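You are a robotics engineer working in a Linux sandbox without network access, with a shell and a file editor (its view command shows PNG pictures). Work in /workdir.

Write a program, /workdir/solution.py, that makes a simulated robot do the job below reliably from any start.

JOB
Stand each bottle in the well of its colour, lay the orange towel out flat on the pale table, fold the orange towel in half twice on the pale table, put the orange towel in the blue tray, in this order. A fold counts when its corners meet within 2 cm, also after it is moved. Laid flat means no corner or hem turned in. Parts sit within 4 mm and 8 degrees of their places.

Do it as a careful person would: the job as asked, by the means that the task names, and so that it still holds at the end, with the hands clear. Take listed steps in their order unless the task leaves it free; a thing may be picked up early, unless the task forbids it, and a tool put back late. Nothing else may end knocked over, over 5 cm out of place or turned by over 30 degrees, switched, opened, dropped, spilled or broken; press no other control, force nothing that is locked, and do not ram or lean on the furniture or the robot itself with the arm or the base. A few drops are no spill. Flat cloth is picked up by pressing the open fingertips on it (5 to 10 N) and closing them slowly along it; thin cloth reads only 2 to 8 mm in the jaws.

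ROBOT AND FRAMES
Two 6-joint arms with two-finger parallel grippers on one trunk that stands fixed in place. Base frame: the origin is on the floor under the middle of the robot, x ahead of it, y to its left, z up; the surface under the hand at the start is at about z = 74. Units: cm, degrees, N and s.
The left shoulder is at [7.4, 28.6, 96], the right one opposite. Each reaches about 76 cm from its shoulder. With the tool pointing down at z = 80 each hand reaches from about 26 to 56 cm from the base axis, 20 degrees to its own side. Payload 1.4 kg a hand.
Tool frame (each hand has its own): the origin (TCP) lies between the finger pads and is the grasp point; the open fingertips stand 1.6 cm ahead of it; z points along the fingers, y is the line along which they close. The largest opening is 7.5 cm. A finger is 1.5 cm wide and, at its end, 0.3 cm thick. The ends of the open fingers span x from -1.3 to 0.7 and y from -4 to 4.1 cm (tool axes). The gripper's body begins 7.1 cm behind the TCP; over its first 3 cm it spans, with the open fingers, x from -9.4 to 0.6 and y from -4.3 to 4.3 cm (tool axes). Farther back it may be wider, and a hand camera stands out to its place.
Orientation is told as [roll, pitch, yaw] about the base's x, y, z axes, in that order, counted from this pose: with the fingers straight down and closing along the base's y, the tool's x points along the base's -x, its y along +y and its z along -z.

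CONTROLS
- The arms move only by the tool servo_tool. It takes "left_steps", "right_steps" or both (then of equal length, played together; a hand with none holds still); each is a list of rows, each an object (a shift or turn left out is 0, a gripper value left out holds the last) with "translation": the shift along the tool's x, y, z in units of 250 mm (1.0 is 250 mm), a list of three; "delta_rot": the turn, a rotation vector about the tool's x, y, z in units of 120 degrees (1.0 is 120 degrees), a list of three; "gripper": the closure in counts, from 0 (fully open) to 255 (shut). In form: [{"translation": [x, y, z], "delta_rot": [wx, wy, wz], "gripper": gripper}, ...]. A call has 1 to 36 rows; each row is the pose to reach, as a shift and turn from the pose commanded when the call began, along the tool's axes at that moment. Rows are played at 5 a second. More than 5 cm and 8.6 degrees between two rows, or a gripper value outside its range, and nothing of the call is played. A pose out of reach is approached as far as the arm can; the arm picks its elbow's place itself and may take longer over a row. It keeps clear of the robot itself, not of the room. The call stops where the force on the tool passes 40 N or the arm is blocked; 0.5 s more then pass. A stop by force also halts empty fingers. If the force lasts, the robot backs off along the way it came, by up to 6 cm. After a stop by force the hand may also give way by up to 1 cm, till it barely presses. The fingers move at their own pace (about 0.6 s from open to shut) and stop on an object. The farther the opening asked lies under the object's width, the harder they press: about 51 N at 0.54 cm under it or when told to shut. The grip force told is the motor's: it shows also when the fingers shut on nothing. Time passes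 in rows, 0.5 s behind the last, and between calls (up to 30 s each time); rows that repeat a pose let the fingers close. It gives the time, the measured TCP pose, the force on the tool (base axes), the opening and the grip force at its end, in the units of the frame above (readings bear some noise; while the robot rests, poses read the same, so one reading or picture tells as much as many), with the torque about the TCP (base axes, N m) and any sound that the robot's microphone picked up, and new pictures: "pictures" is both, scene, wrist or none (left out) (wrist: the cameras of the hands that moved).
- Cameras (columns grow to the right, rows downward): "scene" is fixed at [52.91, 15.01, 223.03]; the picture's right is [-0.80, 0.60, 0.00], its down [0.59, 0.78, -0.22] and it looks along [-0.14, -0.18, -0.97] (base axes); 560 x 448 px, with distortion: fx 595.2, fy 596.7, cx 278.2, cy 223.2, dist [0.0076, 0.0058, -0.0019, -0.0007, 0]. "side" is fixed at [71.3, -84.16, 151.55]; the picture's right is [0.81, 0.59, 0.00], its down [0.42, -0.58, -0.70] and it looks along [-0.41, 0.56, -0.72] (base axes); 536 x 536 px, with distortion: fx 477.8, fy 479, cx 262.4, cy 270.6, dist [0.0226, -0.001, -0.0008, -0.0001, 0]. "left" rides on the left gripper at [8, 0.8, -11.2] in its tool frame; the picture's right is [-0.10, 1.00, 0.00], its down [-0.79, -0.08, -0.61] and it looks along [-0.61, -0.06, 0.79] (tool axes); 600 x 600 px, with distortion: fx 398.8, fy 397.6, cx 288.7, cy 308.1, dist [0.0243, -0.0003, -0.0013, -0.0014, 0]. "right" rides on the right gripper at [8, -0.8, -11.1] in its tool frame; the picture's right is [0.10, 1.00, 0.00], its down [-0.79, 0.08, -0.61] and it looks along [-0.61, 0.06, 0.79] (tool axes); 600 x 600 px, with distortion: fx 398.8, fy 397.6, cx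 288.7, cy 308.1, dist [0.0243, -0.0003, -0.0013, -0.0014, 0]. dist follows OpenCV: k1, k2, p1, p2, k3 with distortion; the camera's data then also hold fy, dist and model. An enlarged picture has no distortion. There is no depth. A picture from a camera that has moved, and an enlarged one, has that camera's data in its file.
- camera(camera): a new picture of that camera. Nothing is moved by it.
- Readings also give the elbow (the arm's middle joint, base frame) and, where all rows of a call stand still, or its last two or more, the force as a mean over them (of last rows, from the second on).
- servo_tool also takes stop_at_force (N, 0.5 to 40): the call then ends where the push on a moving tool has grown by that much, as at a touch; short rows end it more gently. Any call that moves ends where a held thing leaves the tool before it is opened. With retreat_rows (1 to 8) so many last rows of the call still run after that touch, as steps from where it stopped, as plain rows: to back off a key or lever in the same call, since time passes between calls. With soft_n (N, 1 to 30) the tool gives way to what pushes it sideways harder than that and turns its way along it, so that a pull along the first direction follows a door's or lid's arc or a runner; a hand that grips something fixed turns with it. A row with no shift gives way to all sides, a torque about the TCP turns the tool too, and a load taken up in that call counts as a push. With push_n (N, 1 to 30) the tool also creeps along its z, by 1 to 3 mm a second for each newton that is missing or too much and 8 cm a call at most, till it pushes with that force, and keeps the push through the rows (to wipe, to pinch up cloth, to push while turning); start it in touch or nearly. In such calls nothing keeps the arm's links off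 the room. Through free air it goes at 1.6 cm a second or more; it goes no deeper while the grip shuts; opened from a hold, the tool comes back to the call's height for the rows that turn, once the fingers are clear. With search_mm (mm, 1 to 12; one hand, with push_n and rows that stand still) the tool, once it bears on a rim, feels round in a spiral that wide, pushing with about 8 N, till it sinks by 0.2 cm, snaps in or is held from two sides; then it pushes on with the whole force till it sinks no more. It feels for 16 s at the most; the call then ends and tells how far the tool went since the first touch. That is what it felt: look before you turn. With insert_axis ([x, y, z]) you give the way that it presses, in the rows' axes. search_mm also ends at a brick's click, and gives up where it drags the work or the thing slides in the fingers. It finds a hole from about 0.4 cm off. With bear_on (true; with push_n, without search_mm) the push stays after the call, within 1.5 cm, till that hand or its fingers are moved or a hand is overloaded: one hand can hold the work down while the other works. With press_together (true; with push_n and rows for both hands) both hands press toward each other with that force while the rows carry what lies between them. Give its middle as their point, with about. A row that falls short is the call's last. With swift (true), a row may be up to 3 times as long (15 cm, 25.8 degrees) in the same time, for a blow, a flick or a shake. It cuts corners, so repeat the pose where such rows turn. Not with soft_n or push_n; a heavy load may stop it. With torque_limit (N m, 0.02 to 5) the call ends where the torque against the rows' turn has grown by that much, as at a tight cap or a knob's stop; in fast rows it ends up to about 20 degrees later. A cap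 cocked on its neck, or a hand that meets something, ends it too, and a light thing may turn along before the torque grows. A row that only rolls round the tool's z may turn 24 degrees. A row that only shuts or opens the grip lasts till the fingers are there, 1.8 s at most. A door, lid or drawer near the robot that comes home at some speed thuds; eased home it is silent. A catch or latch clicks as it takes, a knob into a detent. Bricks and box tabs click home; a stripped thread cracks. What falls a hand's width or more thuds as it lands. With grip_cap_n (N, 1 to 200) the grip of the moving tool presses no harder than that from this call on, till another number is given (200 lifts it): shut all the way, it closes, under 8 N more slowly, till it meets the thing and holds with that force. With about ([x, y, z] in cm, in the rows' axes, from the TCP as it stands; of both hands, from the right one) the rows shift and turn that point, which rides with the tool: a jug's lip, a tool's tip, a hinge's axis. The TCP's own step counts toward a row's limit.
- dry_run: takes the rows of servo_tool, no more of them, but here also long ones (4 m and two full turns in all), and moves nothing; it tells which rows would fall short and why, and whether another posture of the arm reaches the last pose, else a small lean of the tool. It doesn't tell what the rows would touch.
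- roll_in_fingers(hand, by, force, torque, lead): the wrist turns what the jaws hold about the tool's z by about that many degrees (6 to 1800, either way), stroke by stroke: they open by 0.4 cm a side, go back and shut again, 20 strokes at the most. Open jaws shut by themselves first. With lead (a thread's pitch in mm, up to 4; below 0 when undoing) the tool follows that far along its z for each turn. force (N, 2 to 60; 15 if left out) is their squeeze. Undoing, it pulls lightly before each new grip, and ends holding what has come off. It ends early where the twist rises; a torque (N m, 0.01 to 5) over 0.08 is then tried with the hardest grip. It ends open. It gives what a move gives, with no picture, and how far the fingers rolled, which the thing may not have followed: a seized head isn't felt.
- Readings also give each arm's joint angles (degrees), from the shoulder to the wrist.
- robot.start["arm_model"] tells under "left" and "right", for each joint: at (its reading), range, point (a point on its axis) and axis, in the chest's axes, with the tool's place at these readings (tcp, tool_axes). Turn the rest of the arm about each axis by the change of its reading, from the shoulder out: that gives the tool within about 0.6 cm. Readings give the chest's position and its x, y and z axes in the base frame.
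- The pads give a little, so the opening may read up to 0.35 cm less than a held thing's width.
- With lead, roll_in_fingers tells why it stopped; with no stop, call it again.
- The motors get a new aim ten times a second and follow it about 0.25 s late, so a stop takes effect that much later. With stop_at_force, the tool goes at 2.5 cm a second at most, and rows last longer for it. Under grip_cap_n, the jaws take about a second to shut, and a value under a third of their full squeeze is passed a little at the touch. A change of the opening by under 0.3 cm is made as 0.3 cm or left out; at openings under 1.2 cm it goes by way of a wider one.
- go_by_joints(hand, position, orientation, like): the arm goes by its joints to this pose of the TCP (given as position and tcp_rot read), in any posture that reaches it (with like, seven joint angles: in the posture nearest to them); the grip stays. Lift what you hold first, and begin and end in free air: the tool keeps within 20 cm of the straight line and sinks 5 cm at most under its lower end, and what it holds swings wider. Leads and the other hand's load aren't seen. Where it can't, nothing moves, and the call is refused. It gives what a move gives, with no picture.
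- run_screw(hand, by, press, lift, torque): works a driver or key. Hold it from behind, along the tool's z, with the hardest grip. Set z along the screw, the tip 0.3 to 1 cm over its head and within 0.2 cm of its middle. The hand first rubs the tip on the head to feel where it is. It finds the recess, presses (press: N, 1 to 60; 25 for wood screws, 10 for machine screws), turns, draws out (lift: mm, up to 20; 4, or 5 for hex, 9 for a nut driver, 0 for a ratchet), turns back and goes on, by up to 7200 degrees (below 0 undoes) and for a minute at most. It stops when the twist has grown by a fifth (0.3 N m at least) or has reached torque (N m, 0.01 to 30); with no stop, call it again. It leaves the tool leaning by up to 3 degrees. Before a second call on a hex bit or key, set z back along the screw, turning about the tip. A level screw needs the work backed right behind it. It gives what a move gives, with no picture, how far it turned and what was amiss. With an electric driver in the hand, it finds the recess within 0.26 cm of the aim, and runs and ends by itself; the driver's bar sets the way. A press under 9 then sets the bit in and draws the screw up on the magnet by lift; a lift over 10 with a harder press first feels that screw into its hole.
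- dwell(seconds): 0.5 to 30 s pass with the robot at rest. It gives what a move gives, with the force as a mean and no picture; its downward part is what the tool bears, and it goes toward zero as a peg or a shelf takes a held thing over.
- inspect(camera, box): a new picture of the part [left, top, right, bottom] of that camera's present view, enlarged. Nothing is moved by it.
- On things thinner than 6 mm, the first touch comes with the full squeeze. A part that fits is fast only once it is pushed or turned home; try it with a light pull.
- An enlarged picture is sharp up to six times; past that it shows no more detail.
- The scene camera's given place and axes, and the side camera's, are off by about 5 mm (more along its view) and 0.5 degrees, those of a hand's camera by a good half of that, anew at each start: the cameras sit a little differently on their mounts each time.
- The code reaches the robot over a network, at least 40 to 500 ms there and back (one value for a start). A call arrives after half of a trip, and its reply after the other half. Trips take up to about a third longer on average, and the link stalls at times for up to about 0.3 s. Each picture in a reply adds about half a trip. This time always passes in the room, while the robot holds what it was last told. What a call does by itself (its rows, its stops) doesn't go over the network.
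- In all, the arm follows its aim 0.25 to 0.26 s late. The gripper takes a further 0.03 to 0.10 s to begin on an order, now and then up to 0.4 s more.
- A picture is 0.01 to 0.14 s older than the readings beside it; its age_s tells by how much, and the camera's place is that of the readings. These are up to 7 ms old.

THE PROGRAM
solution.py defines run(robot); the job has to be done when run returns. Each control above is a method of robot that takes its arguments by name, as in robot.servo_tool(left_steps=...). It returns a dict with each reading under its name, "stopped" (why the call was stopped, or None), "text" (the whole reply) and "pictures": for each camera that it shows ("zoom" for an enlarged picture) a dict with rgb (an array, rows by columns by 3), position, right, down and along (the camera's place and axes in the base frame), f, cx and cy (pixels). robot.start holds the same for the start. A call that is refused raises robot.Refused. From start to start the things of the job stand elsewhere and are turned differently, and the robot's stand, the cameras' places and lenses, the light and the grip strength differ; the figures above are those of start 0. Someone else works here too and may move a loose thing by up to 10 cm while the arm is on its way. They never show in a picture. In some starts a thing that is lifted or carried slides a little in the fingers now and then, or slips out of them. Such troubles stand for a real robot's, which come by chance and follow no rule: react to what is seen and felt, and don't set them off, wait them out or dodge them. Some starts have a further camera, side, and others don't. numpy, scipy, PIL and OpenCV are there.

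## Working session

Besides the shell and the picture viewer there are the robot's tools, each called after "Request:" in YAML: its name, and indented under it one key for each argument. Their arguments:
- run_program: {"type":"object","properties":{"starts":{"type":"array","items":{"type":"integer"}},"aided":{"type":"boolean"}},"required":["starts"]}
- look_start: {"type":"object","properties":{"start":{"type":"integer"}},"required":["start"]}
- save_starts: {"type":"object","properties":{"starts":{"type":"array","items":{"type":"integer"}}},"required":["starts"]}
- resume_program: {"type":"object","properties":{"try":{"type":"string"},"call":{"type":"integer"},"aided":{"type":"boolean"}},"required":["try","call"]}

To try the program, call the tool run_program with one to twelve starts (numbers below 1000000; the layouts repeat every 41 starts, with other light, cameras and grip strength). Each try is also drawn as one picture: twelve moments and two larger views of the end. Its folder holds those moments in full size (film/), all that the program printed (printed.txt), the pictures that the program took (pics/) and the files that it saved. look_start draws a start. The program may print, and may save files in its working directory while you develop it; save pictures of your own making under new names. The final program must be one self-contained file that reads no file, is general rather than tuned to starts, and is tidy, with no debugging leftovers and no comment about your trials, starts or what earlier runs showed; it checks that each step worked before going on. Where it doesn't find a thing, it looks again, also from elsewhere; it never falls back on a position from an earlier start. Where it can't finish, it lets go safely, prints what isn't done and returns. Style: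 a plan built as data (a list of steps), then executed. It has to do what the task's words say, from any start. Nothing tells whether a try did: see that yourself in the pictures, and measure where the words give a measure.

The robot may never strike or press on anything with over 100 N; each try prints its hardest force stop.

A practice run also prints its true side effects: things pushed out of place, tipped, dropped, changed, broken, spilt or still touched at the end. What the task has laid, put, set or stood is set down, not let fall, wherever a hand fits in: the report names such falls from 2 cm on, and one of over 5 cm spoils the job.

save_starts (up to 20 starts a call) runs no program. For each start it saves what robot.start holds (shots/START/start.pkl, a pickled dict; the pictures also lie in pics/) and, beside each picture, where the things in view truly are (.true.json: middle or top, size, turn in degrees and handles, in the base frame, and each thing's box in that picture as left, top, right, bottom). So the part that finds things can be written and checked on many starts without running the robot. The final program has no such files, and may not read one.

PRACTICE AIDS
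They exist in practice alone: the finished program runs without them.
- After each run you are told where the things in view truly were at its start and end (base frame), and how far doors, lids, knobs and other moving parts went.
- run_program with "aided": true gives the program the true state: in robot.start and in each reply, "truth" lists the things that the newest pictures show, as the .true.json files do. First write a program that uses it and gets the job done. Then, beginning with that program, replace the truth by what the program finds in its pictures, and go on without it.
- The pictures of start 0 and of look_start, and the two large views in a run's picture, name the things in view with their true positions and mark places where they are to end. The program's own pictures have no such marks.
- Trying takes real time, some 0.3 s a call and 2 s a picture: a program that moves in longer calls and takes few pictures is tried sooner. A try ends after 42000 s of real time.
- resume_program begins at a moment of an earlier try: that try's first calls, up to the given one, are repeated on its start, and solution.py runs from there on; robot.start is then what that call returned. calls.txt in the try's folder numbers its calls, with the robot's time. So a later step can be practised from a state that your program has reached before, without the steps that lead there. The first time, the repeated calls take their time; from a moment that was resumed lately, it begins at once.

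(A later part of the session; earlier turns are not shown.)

```bash
cd /workdir; wc -l src/*.py; cat src/p8_towel.py
```

```text
     1 src/all.py
    77 src/dbg.py
    22 src/e1.py
    22 src/e2.py
    26 src/e3.py
    74 src/lib0.py
   105 src/old_p6.py
   516 src/p1_base.py
   190 src/p2_reach.py
   150 src/p3_calibrate.py
   289 src/p4_see.py
   332 src/p5_bottles.py
    89 src/p6_towel_see.py
   197 src/p7_cloth.py
   705 src/p8_towel.py
    85 src/p9_job.py
    13 src/res.py
    57 src/t1.py
    14 src/t10.py
    11 src/t11.py
    23 src/t12.py
    29 src/t13.py
     5 src/t14.py
     9 src/t15.py
    19 src/t16.py
     7 src/t17.py
     5 src/t18.py
     5 src/t19.py
    27 src/t2.py
    30 src/t20.py
    26 src/t21.py
    42 src/t22.py
    40 src/t23.py
    38 src/t24.py
    21 src/t25.py
    19 src/t26.py
    19 src/t27.py
    22 src/t28.py
     5 src/t29.py
    40 src/t3.py
    15 src/t30.py
    42 src/t4.py
    40 src/t5.py
    35 src/t6.py
    37 src/t7.py
    19 src/t8.py
    15 src/t9.py
     2 src/tb.py
    29 src/tcommon.py
    30 src/tfold.py
     2 src/tt.py
     8 src/tv.py
  3680 total
# ---------------------------------------------------------------- laying the towel flat

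WORK_AREA = Grid((17, -62), (70, 16), 4)
HIGH_REACH = 73.8


def survey_tray(rig, room):
    for _ in range(3):
        view = rig.look(TABLE.corners())
        with contextlib.suppress(Trouble):
            room.tray = find_tray(view, behind_arms(rig, view.table_points()))
            break
    return view


def survey_towel(rig, room, height=LAYER):
    """With the arms out of the way, find the tray and the towel's outline."""
    raise_hands(rig, room.obstacles())
    clear_view(rig, WORK_AREA.points(), room.obstacles())
    hidden = partial(behind_arms, rig)
    rough = find_towel(survey_tray(rig, room), hidden).points[::8]
    room.towel = find_towel(rig.look(np.vstack([rough + way for way in circle(3, count=8)])),
                            hidden, height)
    dbg_towel(room)  #dbg


def plan_lane(obstacles):
    """The room beside the flat towel where it fits best, and the frame of its near edge there."""
    x, y, facing = combinations((23, 25, 27), np.arange(-24, 3, 0.5), range(-16, 17, 4))
    x += abs(facing) / 5
    hems = at_height(combinations(np.linspace(-3, 48, 35), TOWEL_WIDTH * np.r_[-0.5, 0.5]).T, 0)
    points = at_height(np.c_[x, y], BOARD_Z)[:, None] + hems @ turn_by(-facing[:, None] * UP)
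    gap = np.min([box_distance(box, at_height(points, box.pose.p[2])).min(1) for box in obstacles], 0)
    best = np.argmin(np.maximum(6 - gap, 0) ** 2 + 99 * (gap < -0.4) + ((x - 23) / 2) ** 2
                     + ((y + 5) / 8) ** 2 + (facing / 8) ** 2)
    return gap[best], frame([x[best], y[best], TABLE_Z], facing[best])


def push_tray(rig, room, by):
    """Push the tray's outer wall: from within to move it aside, and from without to bring it back."""
    before, obstacles = room.tray.p, room.obstacles(but=["tray"])
    wall = -TRAY_SIZE[1] / 2 + 0.2 + 0.9 * np.sign(by)
    tips = placed(room.tray, [[0, wall + 2 * np.sign(by), 2], [0, wall - by, 2]])
    yaw, lean = combinations(bearing(room.tray.R[:, 1]) - np.r_[0, 180], range(-24, 25, 8))[..., None]
    ways = tip_pose(tips, attitude(yaw + [0, 0], lean))
    cost = (lean[:, 0] / 10) ** 2 + awkwardness(rig, "right", ways, obstacles, 7.0).max(1)
    cost += awkwardness(rig, "right", aloft(chosen(ways, np.s_[:, 0])), obstacles, 7.0)
    dbg("push tray", by, cost.min(), yaw[cost.argmin()], lean[cost.argmin()])  #dbg
    if np.isinf(cost.min()):
        raise Trouble("the tray's wall is out of reach")
    start, end = (chosen(ways, (cost.argmin(), k)) for k in (0, 1))
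    hover(rig, {"right": start}, room.obstacles(), 7.0)
    rig.go("right", start, stop_at_force=12)
    room.tray_shift += by
    rig.move({"right": [end, shifted(end, unit(start.p - end.p))]}, speed=5)
    rig.move({"right": [shifted(rig.arms["right"].aim, 4 * UP)]})
    survey_towel(rig, room)
    dbg("tray moved", (before - room.tray.p) @ room.tray.R)  #dbg
    room.tray_shift += np.clip((before - room.tray.p) @ room.tray.R[:, 1] / by - 1, -1, 0.3) * by


def spare_room(room, by=0.0):
    """The room beside the flat towel if the tray is moved aside by so much."""
    tray = slab(shifted(room.tray, -by * room.tray.R[:, 1]), TRAY_SIZE, 0.5)
    return plan_lane(room.obstacles(but=["tray"]) + [tray])[0]


def make_room(rig, room):
    """Move the tray aside as far as the towel needs, over bare table only."""
    need = next((by for by in (3, 4.5, 6, 7.5, 9) if spare_room(room, by) > 4.3), 10)
    beyond = TRAY_SIZE[1] / 2 + np.arange(3.0, need + 2)
    rows = placed(room.tray, at_height(combinations(-beyond, range(-17, 18))[::-1].T, 0))
    clear_view(rig, rows, room.obstacles())
    view = rig.look(rows)
    taken = (sample(wooden(view), view.pixel(rows)) < 0.5) & view.shows(rows, 2) & ~behind_arms(rig, rows)
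    blocked = beyond[taken.reshape(len(beyond), -1).mean(1) > 0.15] - TRAY_SIZE[1] / 2
    dbg("make room", need, taken.reshape(len(beyond), -1).mean(1))  #dbg
    by = np.min(blocked - 1.5, initial=need)
    if by < 1:
        raise Trouble("there is no bare table beside the tray")
    push_tray(rig, room, by)


def confirm_towel(rig, room, hand, point):
    """Make sure, by the camera of a hovering hand, that the towel still lies as it did at this point."""
    view, loop = rig.hand_view(hand), room.towel.points
    inward = unit(np.cross(UP, np.roll(loop, -8, 0) - np.roll(loop, 8, 0)))
    near = norm((loop - point)[:, :2]) < 9
    bare = wooden(view) & (tint(view)[..., 0] < 0.24)
    cloth = coloured(view, "orange") & (view.rgb[..., 0] > 110)
    for depth, wrong in ((2.5, bare), (-2.5, cloth)):
        probes = np.array([at_height(loop + depth * inward, z)[near] for z in (TABLE_Z, point[2])])
        seen = view.shows(probes).all(0)
        dbg("confirm", hand, depth, seen.sum(), np.sum(sample(wrong, view.pixel(probes)).min(0) > 0.5))  #dbg
        if np.sum(sample(wrong, view.pixel(probes)).min(0) > 0.5) > 0.3 * seen.sum() + 3:
            raise Trouble("the towel is not where it was")


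def take_edge(rig, room, lane, corners):
    """Pinch up the corners of the towel's near edge; gives the hands' yaws, and their span when taut."""
    line, corners, pinches, then = edge_between(*corners), dict(zip(HANDS, corners)), {}, {}
    for hand, side in HANDS.items():
        anchor = corners[hand] + line.R @ [3.5, -2.7 * side, LAYER]
        pinches[hand] = Pinch(anchor, bearing(line.R[:, 0]) - side * SPLAY, 5.8, 1.5)
        end = Pose(placed(lane, local(line, anchor) + 3 * UP), lane.R)
        then[hand] = joined(end, inverted(Pose(anchor, line.R)))
    cost, poses = plan_pinches(rig, pinches, room.obstacles(), 6, then)
    dbg("take edge", cost, {h: (yaw_of(p.R).round(), p.R[:, 2]) for h, p in poses.items()})  #dbg
    if np.isinf(cost):
        raise Trouble("the towel's corners are out of reach")
    hover(rig, poses, room.obstacles(), pinches["left"].opening)
    for hand in HANDS:
        confirm_towel(rig, room, hand, corners[hand] + 1.4 * UP)
    pinned = pinch_cloth(rig, pinches, poses)
    dbg_hold(rig)  #dbg
    insets = sum(side * (corners[hand] - pinned[hand]) @ line.R[:, 1] for hand, side in HANDS.items())
    return ({hand: yaw_to_cloth(pinches[hand], poses[hand]) for hand in HANDS},
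            TOWEL_WIDTH + 1.4 - insets)


def corner_pairs(outline):
    """Pairs of a left and a right corner, the likeliest ends of a near, short edge first."""
    pairs = []
    for left, right in itertools.permutations(find_corners(outline), 2):
        line, apart = edge_between(left.point, right.point), norm(left.point - right.point)
        facing = abs(bearing(line.R[:, 0]))
        if facing < 100 and 9 < apart < 36:
            cloth = local(line, outline.points)[:, 0]
            doubt = (np.sqrt(min(left.flaw, 16)) + np.sqrt(min(right.flaw, 16))
                     + max(facing - 30, 0) / 10 + line.p[0] / 4 + min(-cloth.min(), cloth.max()) / 3
                     + abs(apart - TOWEL_WIDTH) / (4 if apart < TOWEL_WIDTH else 2))
            pairs.append((doubt, left, right))
    return [pair[1:] for pair in sorted(pairs, key=lambda pair: pair[0])]


def open_edge(outline):
    """The left and right end of a short edge that lies open toward the robot, if there is one."""
    if area_within(outline.points) < 0.5 * TOWEL_LENGTH * TOWEL_WIDTH:
        return None
    for left, right in corner_pairs(outline):
        facing = bearing(left.point - right.point) - 90
        if (abs(norm(left.point - right.point) - TOWEL_WIDTH + 0.8) < 1.8 and abs(facing) < 45
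                and all(corner.flaw < 6 and abs(wrapped(bearing(corner.inward) - facing + 45 * side)) < 20
                        for corner, side in ((left, 1), (right, -1)))):
            return left.point, right.point
    return None


def tip_pinches(outline, tip, depth):
    """Pinches at a tip of the towel, and beside it in case it lies against something."""
    for steps in (0, 10, -10, 20, -20):
        loop = np.roll(outline.points, -norm(outline.points - tip).argmin() - steps, 0)
        inward = unit(np.cross(UP, loop[10] - loop[-10]))
        yield Pinch(loop[0] + depth * inward + 1.4 * UP, bearing(inward), 6.2, 8.0 if depth < 6.2 else 3.0)


def take_tip(rig, room, lane, hands, tips, depth=4.3):
    """Pinch up the first of these tips that is in reach; gives the hand and its yaw to the cloth."""
    for tip, hand in itertools.product(tips, hands):
        later = Pose(placed(lane, [15, 12 * HANDS[hand], 10]), lane.R @ turn("z", -18 * HANDS[hand]))
        for pinch in tip_pinches(room.towel, tip, depth + 0.5 * (room.misses % 3)):
            then = {hand: joined(later, inverted(frame(pinch.anchor, pinch.inward)))}
            # Only one way round leaves the wrist the turn that it needs to hang the towel up.
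            cost, poses = plan_pinches(rig, {hand: pinch}, room.obstacles(), 12, then, [90 * HANDS[hand]])
            dbg("tip", hand, pinch.anchor, round(pinch.inward), cost)  #dbg
            if np.isfinite(cost):
                hover(rig, poses, room.obstacles(), pinch.opening)
                room.misses += 1
                pinch_cloth(rig, {hand: pinch}, poses)
                room.misses = 0
                return hand, yaw_to_cloth(pinch, poses[hand])
    raise Trouble("no tip of the towel is in reach")


def tips_near(outline, spot, spread):
    """The outline's tips, those first that are likeliest the corner which is looked for at a spot."""
    return [corner.point for corner in sorted(find_corners(outline), key=lambda corner: (
        norm(corner.point - spot) / spread + np.sqrt(min(corner.flaw, 25))))]


# The yaw of a hand to cloth that it caught from below, and that so leaves it on its camera's side.
CAUGHT = 180
HANG_HEIGHT = 67.0


def hang(rig, room, lane, hand, yaw):
    """Let the towel hang from one hand alone, high over the lane."""
    other = opposite(hand)
    if rig.arms[other].opening < 3:
        rig.set_jaws([other], FULL_OPENING, rest=2)
    raise_hands(rig, room.obstacles(), [other])
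    make_way(rig, other, room.obstacles() + [hanging_room(rig, hand)])
    over = partial(station, {hand: yaw}, Pose(lane.p * [1, 0.55, 1], lane.R), 15)
    halfway = (rig.arms[hand].tip[2] - TABLE_Z + HANG_HEIGHT) / 2
    carry(rig, [over(halfway, 0, -110, 60, 45), over(HANG_HEIGHT, 0, -180, 40, 90)], room.obstacles(), speed=18)


def hanging_room(rig, hand):
    return Box(frame(rig.arms[hand].tip - 28 * UP, 0), 16 * UP, 9.0)


def level_poses(rig, hand, point, obstacles, places, lean, roll, dislike):
    """Nearly level poses that face a point from these places (back, down).

    dislike gives the cost of the bearing that they face.
    """
    yaw, more, twist = combinations(range(-140, 141, 10), (-20, -13, -6, 0, 6), (-30, -15, 0, 15, 30))
    R = attitude(yaw, lean + more) @ turn_by(np.outer(roll + twist, UP))
    poses = [Pose(point - back * heading(yaw) - down * UP, R) for back, down in places]
    motion = norm(inverse(hand, poses[0]) - inverse(hand, rig.arms[hand].aim))
    cost = dislike(yaw) + (more / 12) ** 2 + (twist / 25) ** 2 + (motion / 150) ** 2 + sum(
        awkwardness(rig, hand, pose, obstacles + [PLATE_BERTH], FULL_OPENING) for pose in poses)
    k = cost.argmin(); dbg("level pose", hand, point, yaw[k], lean + more[k], roll + twist[k], cost[k])  #dbg
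    if np.isinf(cost.min()):
        raise Trouble("the hanging towel's end is out of reach")
    return [chosen(pose, cost.argmin()) for pose in poses]


def find_lowest(rig, room, hand):
    """The lowest point of the hanging towel, as a hand's camera sees it from two sides at its level."""
    top, obstacles = rig.arms[opposite(hand)].tip, room.obstacles()
    lowest, sights = top - 49 * UP, []

    def seen_already(yaw):
        return sum((np.maximum(45 - abs(wrapped(yaw - bearing(ray))), 0) / 12) ** 2 for _, ray in sights[-1:])

    for _ in range(6):
        pose, = level_poses(rig, hand, lowest, obstacles, [(15, -4)], 72, 0, seen_already)
        approach(rig, {hand: pose}, obstacles + [hanging_room(rig, opposite(hand))],
                 opening=FULL_OPENING, rest=1)
        sight = sight_lowest(rig.hand_view(hand))
        if not sight:
            lowest = top + 0.75 * (lowest - top)
        elif abs(sight[1][2]) > 0.22:
            lowest = lowest + 0.7 * (crossing([sight], lowest)[0] - lowest)
        else:
            sights = sights[-1:] + [sight]
            lowest, miss = crossing(sights, lowest)
            dbg("lowest", lowest - top, miss, sight[1]); dbg("     ", *_true_towel())  #dbg
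            if sights[0][1] @ sight[1] < 0.95 and miss < 1.3 and norm((lowest - top)[:2]) < 16:
                return lowest
        lowest = top + np.clip(lowest - top, [-10, -10, -55], [10, 10, -22])
    raise Trouble("the hanging towel's end cannot be made out")


def catch_lowest(rig, room, hand):
    """Take the lowest point of the hanging towel, which is always a corner.

    The hand comes with its camera up, so that its slanting fingers reach no cloth higher up.
    """
    top, obstacles = rig.arms[opposite(hand)].tip, room.obstacles()
    for attempt in range(3):
        goal = find_lowest(rig, room, hand) + (1.9 + 0.7 * attempt) * UP
        start, *way = level_poses(rig, hand, goal, obstacles, [(9, 2.5), (-0.3, 2.5), (-0.3, 0)], 80, 180,
                                  lambda yaw: heading(yaw) @ (goal - top) / 4)
        approach(rig, {hand: start}, obstacles + [hanging_room(rig, opposite(hand))])
        rig.go(hand, *way, speed=14)
        if PICS: rig.hand_view(hand)  #dbg
        rig.set_jaws([hand], 0.0)
        for _ in range(3):
            rig.call("dwell", seconds=0.8)
            if rig.arms[hand].opening < 1:
                break
        if PICS: rig.hand_view(hand); dbg("caught", hand_span(rig), rig.arms[hand].opening, *_true_towel())  #dbg
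        if hand in holding(rig):
            return
        rig.go(hand, start, opening=FULL_OPENING)
    raise Trouble(f"the {hand} hand missed the hanging towel's end")


< truncated lines 325-458 >
...om.tries["edge"] == 2:
        slide_towel(rig, room, edge_between(*edge), [0], [6],
                    [((5, aside), (5, -aside)) for aside in (11, 9)])
        survey_towel(rig, room)
        return
    if edge and room.tries["edge"] < 5:
        yaws, span = lift_edge(rig, room, lane, edge)
        lay_out = draw_out if room.laid is shake_out else shake_out
    else:
        unfolding, room.laid = room.laid == "folded", None
        yaws, span = take_short_edge(rig, room, lane, unfolding)
        lay_out = shake_out
    room.laid, room.tries["edge"] = lay_out, 0
    lay_out(rig, room, lane, yaws, span)
    dbg("LAID", lay_out.__name__)  #dbg
    survey_towel(rig, room)


def lies_flat(room):
    sharp = [corner for corner in find_corners(room.towel) if corner.flaw < 8]
    return len(sharp) == 4 and has_size(room, WHOLE_WIDTH, WHOLE_LENGTH, 1.2)


# ---------------------------------------------------------------- folding and putting away

WHOLE_LENGTH, WHOLE_WIDTH = (43.5, 46.2), (27.8, 31.6)
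HALF_LENGTH, HALF_WIDTH = (20.2, 23.8), (12.5, 16.5)

# The hands pinch so many layers, at least half from the far edge and inset from the sides, with their
# jaws so far open. They lift them through places (height, lean), and lay them down in legs (speed,
# rest, places (ahead, height, lean)). They lean so far that the bend under them makes up for the bend at the table.
Fold = namedtuple("Fold", "layers half inset opening lifting laying")
FIRST_FOLD = Fold(1, 22.6, 2.0, 5.0, [(12, 0), (23.5, 20)], [
    (12, 4, [(39, 23, 56)]), (6, 0, [(37, 21.8, 56), (24, 15.3, 56)]), (12, 0, [(16, 7, 40), (10, 2, 25)])])
SECOND_FOLD = Fold(2, 14.4, 2.6, 7.4, [(8, 0), (14.5, 20)], [
    (12, 4, [(31, 14, 56)]), (5, 0, [(30, 11, 56), (23, 7, 56)]), (8, 0, [(17, 2.8, 42)])])


def plan_slide(rig, obstacles, now, goal, spots):
    """The cost and the hands' ways for sliding the towel by two spots on it."""
    twist = wrapped(bearing(goal.R[:, 0]) - bearing(now.R[:, 0]))
    yaw, lean, later = combinations(range(-180, 180, 15), *[range(-30, 31, 15)] * 2)[..., None]
    shares = np.linspace(0, 1, 7)
    frames = Pose(now.p + np.minimum(2 * shares[:, None], 1) * (goal.p - now.p),
                  turn("z", shares * twist) @ now.R)
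    R = attitude(yaw + shares * twist, lean + shares * (later - lean))
    ways = {hand: tip_pose(frames.p + frames.R @ at_height(spot, 2 * LAYER), R)
            for hand, spot in zip(HANDS, spots)}
    return best_pair(ways, {
        hand: (np.hypot(lean, later)[:, 0] / 30) ** 2
        + awkwardness(rig, hand, way, obstacles, 6.0).max(1)
        + awkwardness(rig, hand, aloft(chosen(way, np.s_[:, 0])), obstacles, 6.0)
        for hand, way in ways.items()})


def slide_towel(rig, room, now, twists, places, holds):
    """Press open fingers on the towel and slide it, with the first of these choices that will do."""
    obstacles = room.obstacles()
    lane = plan_lane(obstacles)[1]
    for twist, ahead, spots in itertools.product(twists, places, holds):
        goal = Pose(placed(lane, [ahead, 0, 0]), lane.R @ turn("z", twist))
        cost, ways = plan_slide(rig, obstacles, now, goal, spots)
        dbg("slide", spots, twist, cost, {h: (yaw_of(w.R)[[0, -1]], w.R[[0, -1], 2, 0]) for h, w in ways.items()})  #dbg
        if np.isfinite(cost):
            break
    else:
        raise Trouble("the towel cannot be slid from where it lies")
    hover(rig, {hand: chosen(way, 0) for hand, way in ways.items()}, obstacles, 6.0)
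    rig.travel({hand: [chosen(way, 0)] for hand, way in ways.items()}, speed=8, loaded=True)
    rig.travel({hand: [chosen(way, k) for k in (0, 0, 0, *range(len(way.p)))]
                for hand, way in ways.items()}, speed=5, push_n=2)
    rig.move({hand: [shifted(arm.aim, 2.5 * UP)] for hand, arm in rig.arms.items()})


def turn_towel(rig, room):
    """Slide the halved towel round, so that its hems lie to the right."""
    sheet = fit_sheet(room.towel)
    facing = bearing(sheet.pose.R[:, 0]) - 90 * (sheet.sides[0] < sheet.sides[1])
    slide_towel(rig, room, frame(sheet.pose.p, facing), (-92, -80), (18.5, 15.5),
                [((-7.5, aside), (7.5, -aside)) for aside in (10.5, 7.5)])
    survey_towel(rig, room, 2 * LAYER)


def plan_middle(rig, room, fold, lane):
    """The cost, the ends of the line where the crease is to be, and the pinches and poses there."""
    corners, (ahead, height, lean) = fit_sheet(room.towel).corners, fold.laying[-1][2][-1]
    # The far hem hung free, and so lies straightest.
    sides = corners[:2] - corners[[3, 2]]
    ends = corners[[3, 2]] + np.maximum(norm(sides) / 2, fold.half)[:, None] * unit(sides)
    line, aside = edge_between(*ends), norm(ends[0] - ends[1]) / 2 - fold.inset
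    pinches = {hand: Pinch(placed(line, [fold.opening / 2, side * aside, fold.layers * LAYER]),
                           bearing(line.R[:, 0]), fold.opening, 0, 0) for hand, side in HANDS.items()}
    goal = Pose(placed(lane, [ahead, 0, height]), lane.R @ turn("y", -lean))
    cost, poses = plan_pinches(rig, pinches, room.obstacles(), 0.5,
                               dict.fromkeys(HANDS, joined(goal, inverted(line))))
    dbg("plan middle", cost, line.p, {h: (yaw_of(p.R).round(), p.R[:, 2]) for h, p in poses.items()})  #dbg
    return cost, ends, pinches, poses


def take_middle(rig, room, fold, lane):
    """Pinch up both ends of the towel's middle line; gives the hands' yaws and that line."""
    if plan_middle(rig, room, fold, lane)[0] > 16:
        slide_towel(rig, room, fit_sheet(room.towel).pose, [0], [16],
                    [((-share * fold.half, 9.5), (-share * fold.half, -9.5)) for share in (0.6, 0.4)])
        survey_towel(rig, room, fold.layers * LAYER)
    cost, ends, pinches, poses = plan_middle(rig, room, fold, lane)
    if np.isinf(cost):
        raise Trouble("the towel's middle is out of reach")
    hover(rig, poses, room.obstacles(), fold.opening)
    for hand, point in zip(HANDS, ends):
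        confirm_towel(rig, room, hand, point + (fold.layers * LAYER + 0.8) * UP)
        descend(rig, hand, shifted(poses[hand], UP), 0.15)
    pinned = pinch_cloth(rig, pinches, {hand: shifted(arm.aim, -UP) for hand, arm in rig.arms.items()}, True)
    dbg("pinned", {h: local(edge_between(*ends), p) for h, p in pinned.items()}, [a.opening for a in rig.arms.values()]); dbg_hold(rig, True)  #dbg
    return {hand: yaw_to_cloth(pinches[hand], poses[hand]) for hand in HANDS}, edge_between(*ends)


def fold_towel(rig, room, fold):
    """Lift the towel by its middle till the halves hang together, and draw them back to the robot."""
    obstacles = room.obstacles()
    lane = plan_lane(obstacles)[1]
    yaws, line = take_middle(rig, room, fold, lane)
    over, span, room.laid = partial(station, yaws), hand_span(rig) + 0.4, "folded"
    stations = [over(line, 0, height, span, 0, 25, lean) for height, lean in fold.lifting]
    for speed, rest, places in fold.laying:
        stations += [over(lane, ahead, height, span, 0, 30, lean) for ahead, height, lean in places]
        carry(rig, stations, obstacles, 9, speed=speed, rest=rest)
        dbg_side(rig, 18)  #dbg
        stations = []
    let_go(rig, dict.fromkeys(HANDS, -lane.R[:, 0]), obstacles)
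    room.packet_facing = 0.0
    survey_towel(rig, room, 2 * fold.layers * LAYER)


def has_size(room, across, ahead, ragged=2.4):
    """Whether the towel is a neat rectangle whose sides are within these bounds."""
    sheet = fit_sheet(room.towel)
    least, most = np.transpose(2 * [across, ahead])
    return sheet.ragged < ragged and np.all((least < sheet.sides) & (sheet.sides < most))


def is_turned(room):
    return has_size(room, HALF_LENGTH, WHOLE_WIDTH)


def is_halved(room):
    return has_size(room, WHOLE_WIDTH, HALF_LENGTH) or is_turned(room)


def is_quartered(room, ragged=2.4):
    return has_size(room, HALF_LENGTH, HALF_WIDTH, ragged) or has_size(room, HALF_WIDTH, HALF_LENGTH, ragged)


def is_stowed(room):
    inside = np.all(abs(local(room.tray, room.towel.points))[:, :2] < TRAY_SIZE[:2] / 2)
    return inside and is_quartered(room, 4)


def tray_walls(tray):
    length, width, height = TRAY_SIZE
    return [slab(shifted(tray, tray.R @ [x * length / 2, y * width / 2, 0]),
                 np.array([abs(y) * length, abs(x) * width, height]) + 0.2)
            for x, y in ((1, 0), (-1, 0), (0, 1), (0, -1))]


def sloping(hand, yaw, line, place, tilt):
    """A station for a hand whose fingers, one above the other, lean along a line by tilt."""
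    return {hand: Pose(placed(line, place), line.R @ attitude(yaw, 0, -np.sign(yaw) * tilt))}, 8


def take_spine(rig, room, spine):
    """Nip the folded towel's second crease like a book's spine; gives the tool's axes in its frame.

    A deeper bite would take in more of the upper half than of the lower, and drag it askew.
    The left hand leans away from the hems, to leave room there for the right one.
    """
    hand, obstacles, widths = "left", room.obstacles(), np.r_[np.arange(6.5, 1.2, -0.5), 0]
    pinch = Pinch(placed(spine, [2.0, -1.5, 5.8]), bearing(spine.R[:, 0]), widths[0], 56.0)
    cost, poses = plan_pinches(rig, {hand: pinch}, obstacles, 4, None, [-90], (24, 30, 36))
    dbg("spine", cost, yaw_of(poses[hand].R), poses[hand].R[:, 2])  #dbg
    if np.isinf(cost):
        raise Trouble("the folded towel is out of reach")
    hover(rig, poses, obstacles, pinch.opening)
    confirm_towel(rig, room, hand, spine.p + 3.5 * UP)
    descend(rig, hand, poses[hand], 0.2)
    aim = rig.arms[hand].aim
    rig.move({hand: [closed_to(pinch, aim, max(width, 1)) for width in widths]}, opening=widths)
    check_hold(rig, [hand])
    dbg_hold(rig)  #dbg
    return spine.R.T @ aim.R


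def to_upper_finger(R):
    return R[..., 1] * np.sign(R[..., 2:, 1])


def plan_scoop(rig, obstacles, hems):
    """The cost, the yaw and the right hand's way from beyond the spine, along under the hems."""
    yaw, tilt = combinations([-90], (60, 64, 68, 72))
    R = hems.R @ attitude(yaw, 0, -np.sign(yaw) * tilt)
    way = [tip_pose(placed(hems, [*place, 0.7]) + FULL_OPENING / 2 * to_upper_finger(R), R)
           for place in ((0.5, 8.5), (3.5, 6), (3.5, 0))]
    cost = ((tilt - 75) / 6) ** 2 + sum(
        awkwardness(rig, "right", poses, obstacles + [PLATE_BERTH], FULL_OPENING)
        for poses in (aloft(way[0]), *way))
    return cost.min(), yaw[cost.argmin()], [chosen(poses, cost.argmin()) for poses in way]


def take_hems(rig, room):
    """Clamp all layers of the folded towel flat at its hems; gives the yaw and the hems' frame.

    The left hand turns the towel by its spine and lifts that, so that a finger can get underneath.
    """
    sheet, obstacles = fit_sheet(room.towel), room.obstacles()
    edges = [edge_between(sheet.corners[k - 1], sheet.corners[k]) for k in range(4)]
    k = np.argmax([edge.R[:, 0] @ heading(room.packet_facing) for edge in edges])
    nip = take_spine(rig, room, edges[k])

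    def turned(edge, twist):
        centre = sheet.pose.p + min(abs(twist) / 10, 3) * edges[k].R[:, 1]
        return Pose(centre + turn("z", twist) @ (edge.p - sheet.pose.p), turn("z", twist) @ edge.R)

    def lifting(twist, height):
        spine = turned(edges[k], twist)
        return {"left": joined(spine, Pose(np.r_[1.4 + height ** 2 / 45, -1.5, height], turn("y", 36) @ nip))}, 7

    cost, yaw, way, twist = min(
        ((*plan_scoop(rig, obstacles, turned(edges[k - 3], twist)),
          twist) for twist in np.arange(-10, -61, -10) - bearing(edges[k].R[:, 0])),
        key=lambda plan: plan[0] + abs(plan[3]) / 100)
    dbg("scoop", cost, yaw, twist, way[0].R[:, 2])  #dbg
    if np.isinf(cost):
        raise Trouble("the folded towel's hems are out of reach")
    room.packet_facing += twist
    carry(rig, [lifting(share * twist, 2.6) for share in (0, 0.33, 0.67, 1)] + [lifting(twist, 6.5)],
          obstacles, speed=5)
    hover(rig, {"right": way[0]}, obstacles, FULL_OPENING)
    descend(rig, "right", way[0], 0.25)
    if PICS: rig.hand_view("right")  #dbg
    beneath, under = (shifted(rig.arms["right"].aim, pose.p - way[0].p) for pose in way[1:])
    if PICS: rig.go("right", beneath, speed=6); rig.hand_view("right")  #dbg
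    rig.go("right", beneath, under, speed=5)
    if PICS: rig.hand_view("right")  #dbg
    carry(rig, [lifting(twist, 3.5)], obstacles, speed=6)
    widths = np.r_[np.arange(7.0, 1.2, -0.6), 0]
    rig.move({"right": [shifted(under, (max(width, 1.6) - FULL_OPENING) / 2 * to_upper_finger(under.R))
                        for width in widths]}, opening=widths)
    dbg_hold(rig, True)  #dbg
    rig.set_jaws(["left"], [1.5, 2.5, 3.5, 4.5])
    raise_hands(rig, obstacles, ["left"])
    make_way(rig, "left", obstacles)
    check_hold(rig, ["right"])
    return yaw, turned(edges[k - 3], twist)


def plan_lay(rig, obstacles, tray, yaw):
    """How far along the tray the right hand can begin to lay the towel, and how far it can lean at the end."""
    def cost(ahead, height, tilt):
        ahead, tilt = np.broadcast_arrays(ahead, tilt)
        return awkwardness(rig, "right", tip_pose(
            tray.p + np.outer(ahead, tray.R[:, 0]) + height * UP,
            tray.R @ attitude(yaw, 0, -np.sign(yaw) * tilt)), obstacles + [PLATE_BERTH], 3.6)

    ahead, tilt = np.arange(17.5, 3, -2), np.arange(10, 61, 5)
    first = np.argmin(cost(ahead, 24, 60) + cost(ahead, 18, 60) - ahead)
    last = np.argmin(cost(-7.3, 2.4, tilt) + cost(-11, 5.4, tilt - 15) - tilt)
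    dbg("lay", ahead[first], tilt[last])  #dbg
    return ahead[first], tilt[last]


def put_in_tray(rig, room):
    """Carry the folded towel by its hems, and lay it along the tray toward the robot.

    Its hanging end is drawn in over the far rim, which keeps its halves together.
    """
    yaw, hems = take_hems(rig, room)

    def along(line, *places):
        return [sloping("right", yaw, line, [ahead, 0, height], tilt) for ahead, height, tilt in places]

    carry(rig, along(hems, (5, 8, 62), (9, 16, 58), (12, 24, 58)), room.obstacles(), speed=10)
    dbg_hold(rig, True)  #dbg
    for _ in range(3):
        tray, obstacles = room.tray, room.obstacles(but=["tray"]) + tray_walls(room.tray)
        first, tilt = plan_lay(rig, obstacles, tray, yaw)
        carry(rig, along(tray, (first, 24, 60)), obstacles, speed=10)
        survey_tray(rig, room)
        if norm(room.tray.p - tray.p) < 2:
            break
    dbg_side(rig, 18)  #dbg
    carry(rig, along(room.tray, (first, 18, 60), (0.7 * first, 14.5, 60)), obstacles, speed=5)
    dbg_side(rig, 18)  #dbg
    carry(rig, along(room.tray, (0.3 * first, 10, 55), (-2, 5.5, min(tilt + 15, 55)), (-7.3, 2.2, tilt)),
          obstacles, speed=6)
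    dbg_hold(rig, True)  #dbg
    aim = rig.arms["right"].aim
    rig.move({"right": [shifted(aim, tilt / 55 * to_upper_finger(aim.R))]}, speed=3, opening=[2, 3, 3.8],
             loaded=True)
    rig.move({"right": [tip_pose(*along(room.tray, (-11, 5.4, tilt - 15))[0][0]["right"])]}, speed=8)
    survey_towel(rig, room, 4 * LAYER)
```

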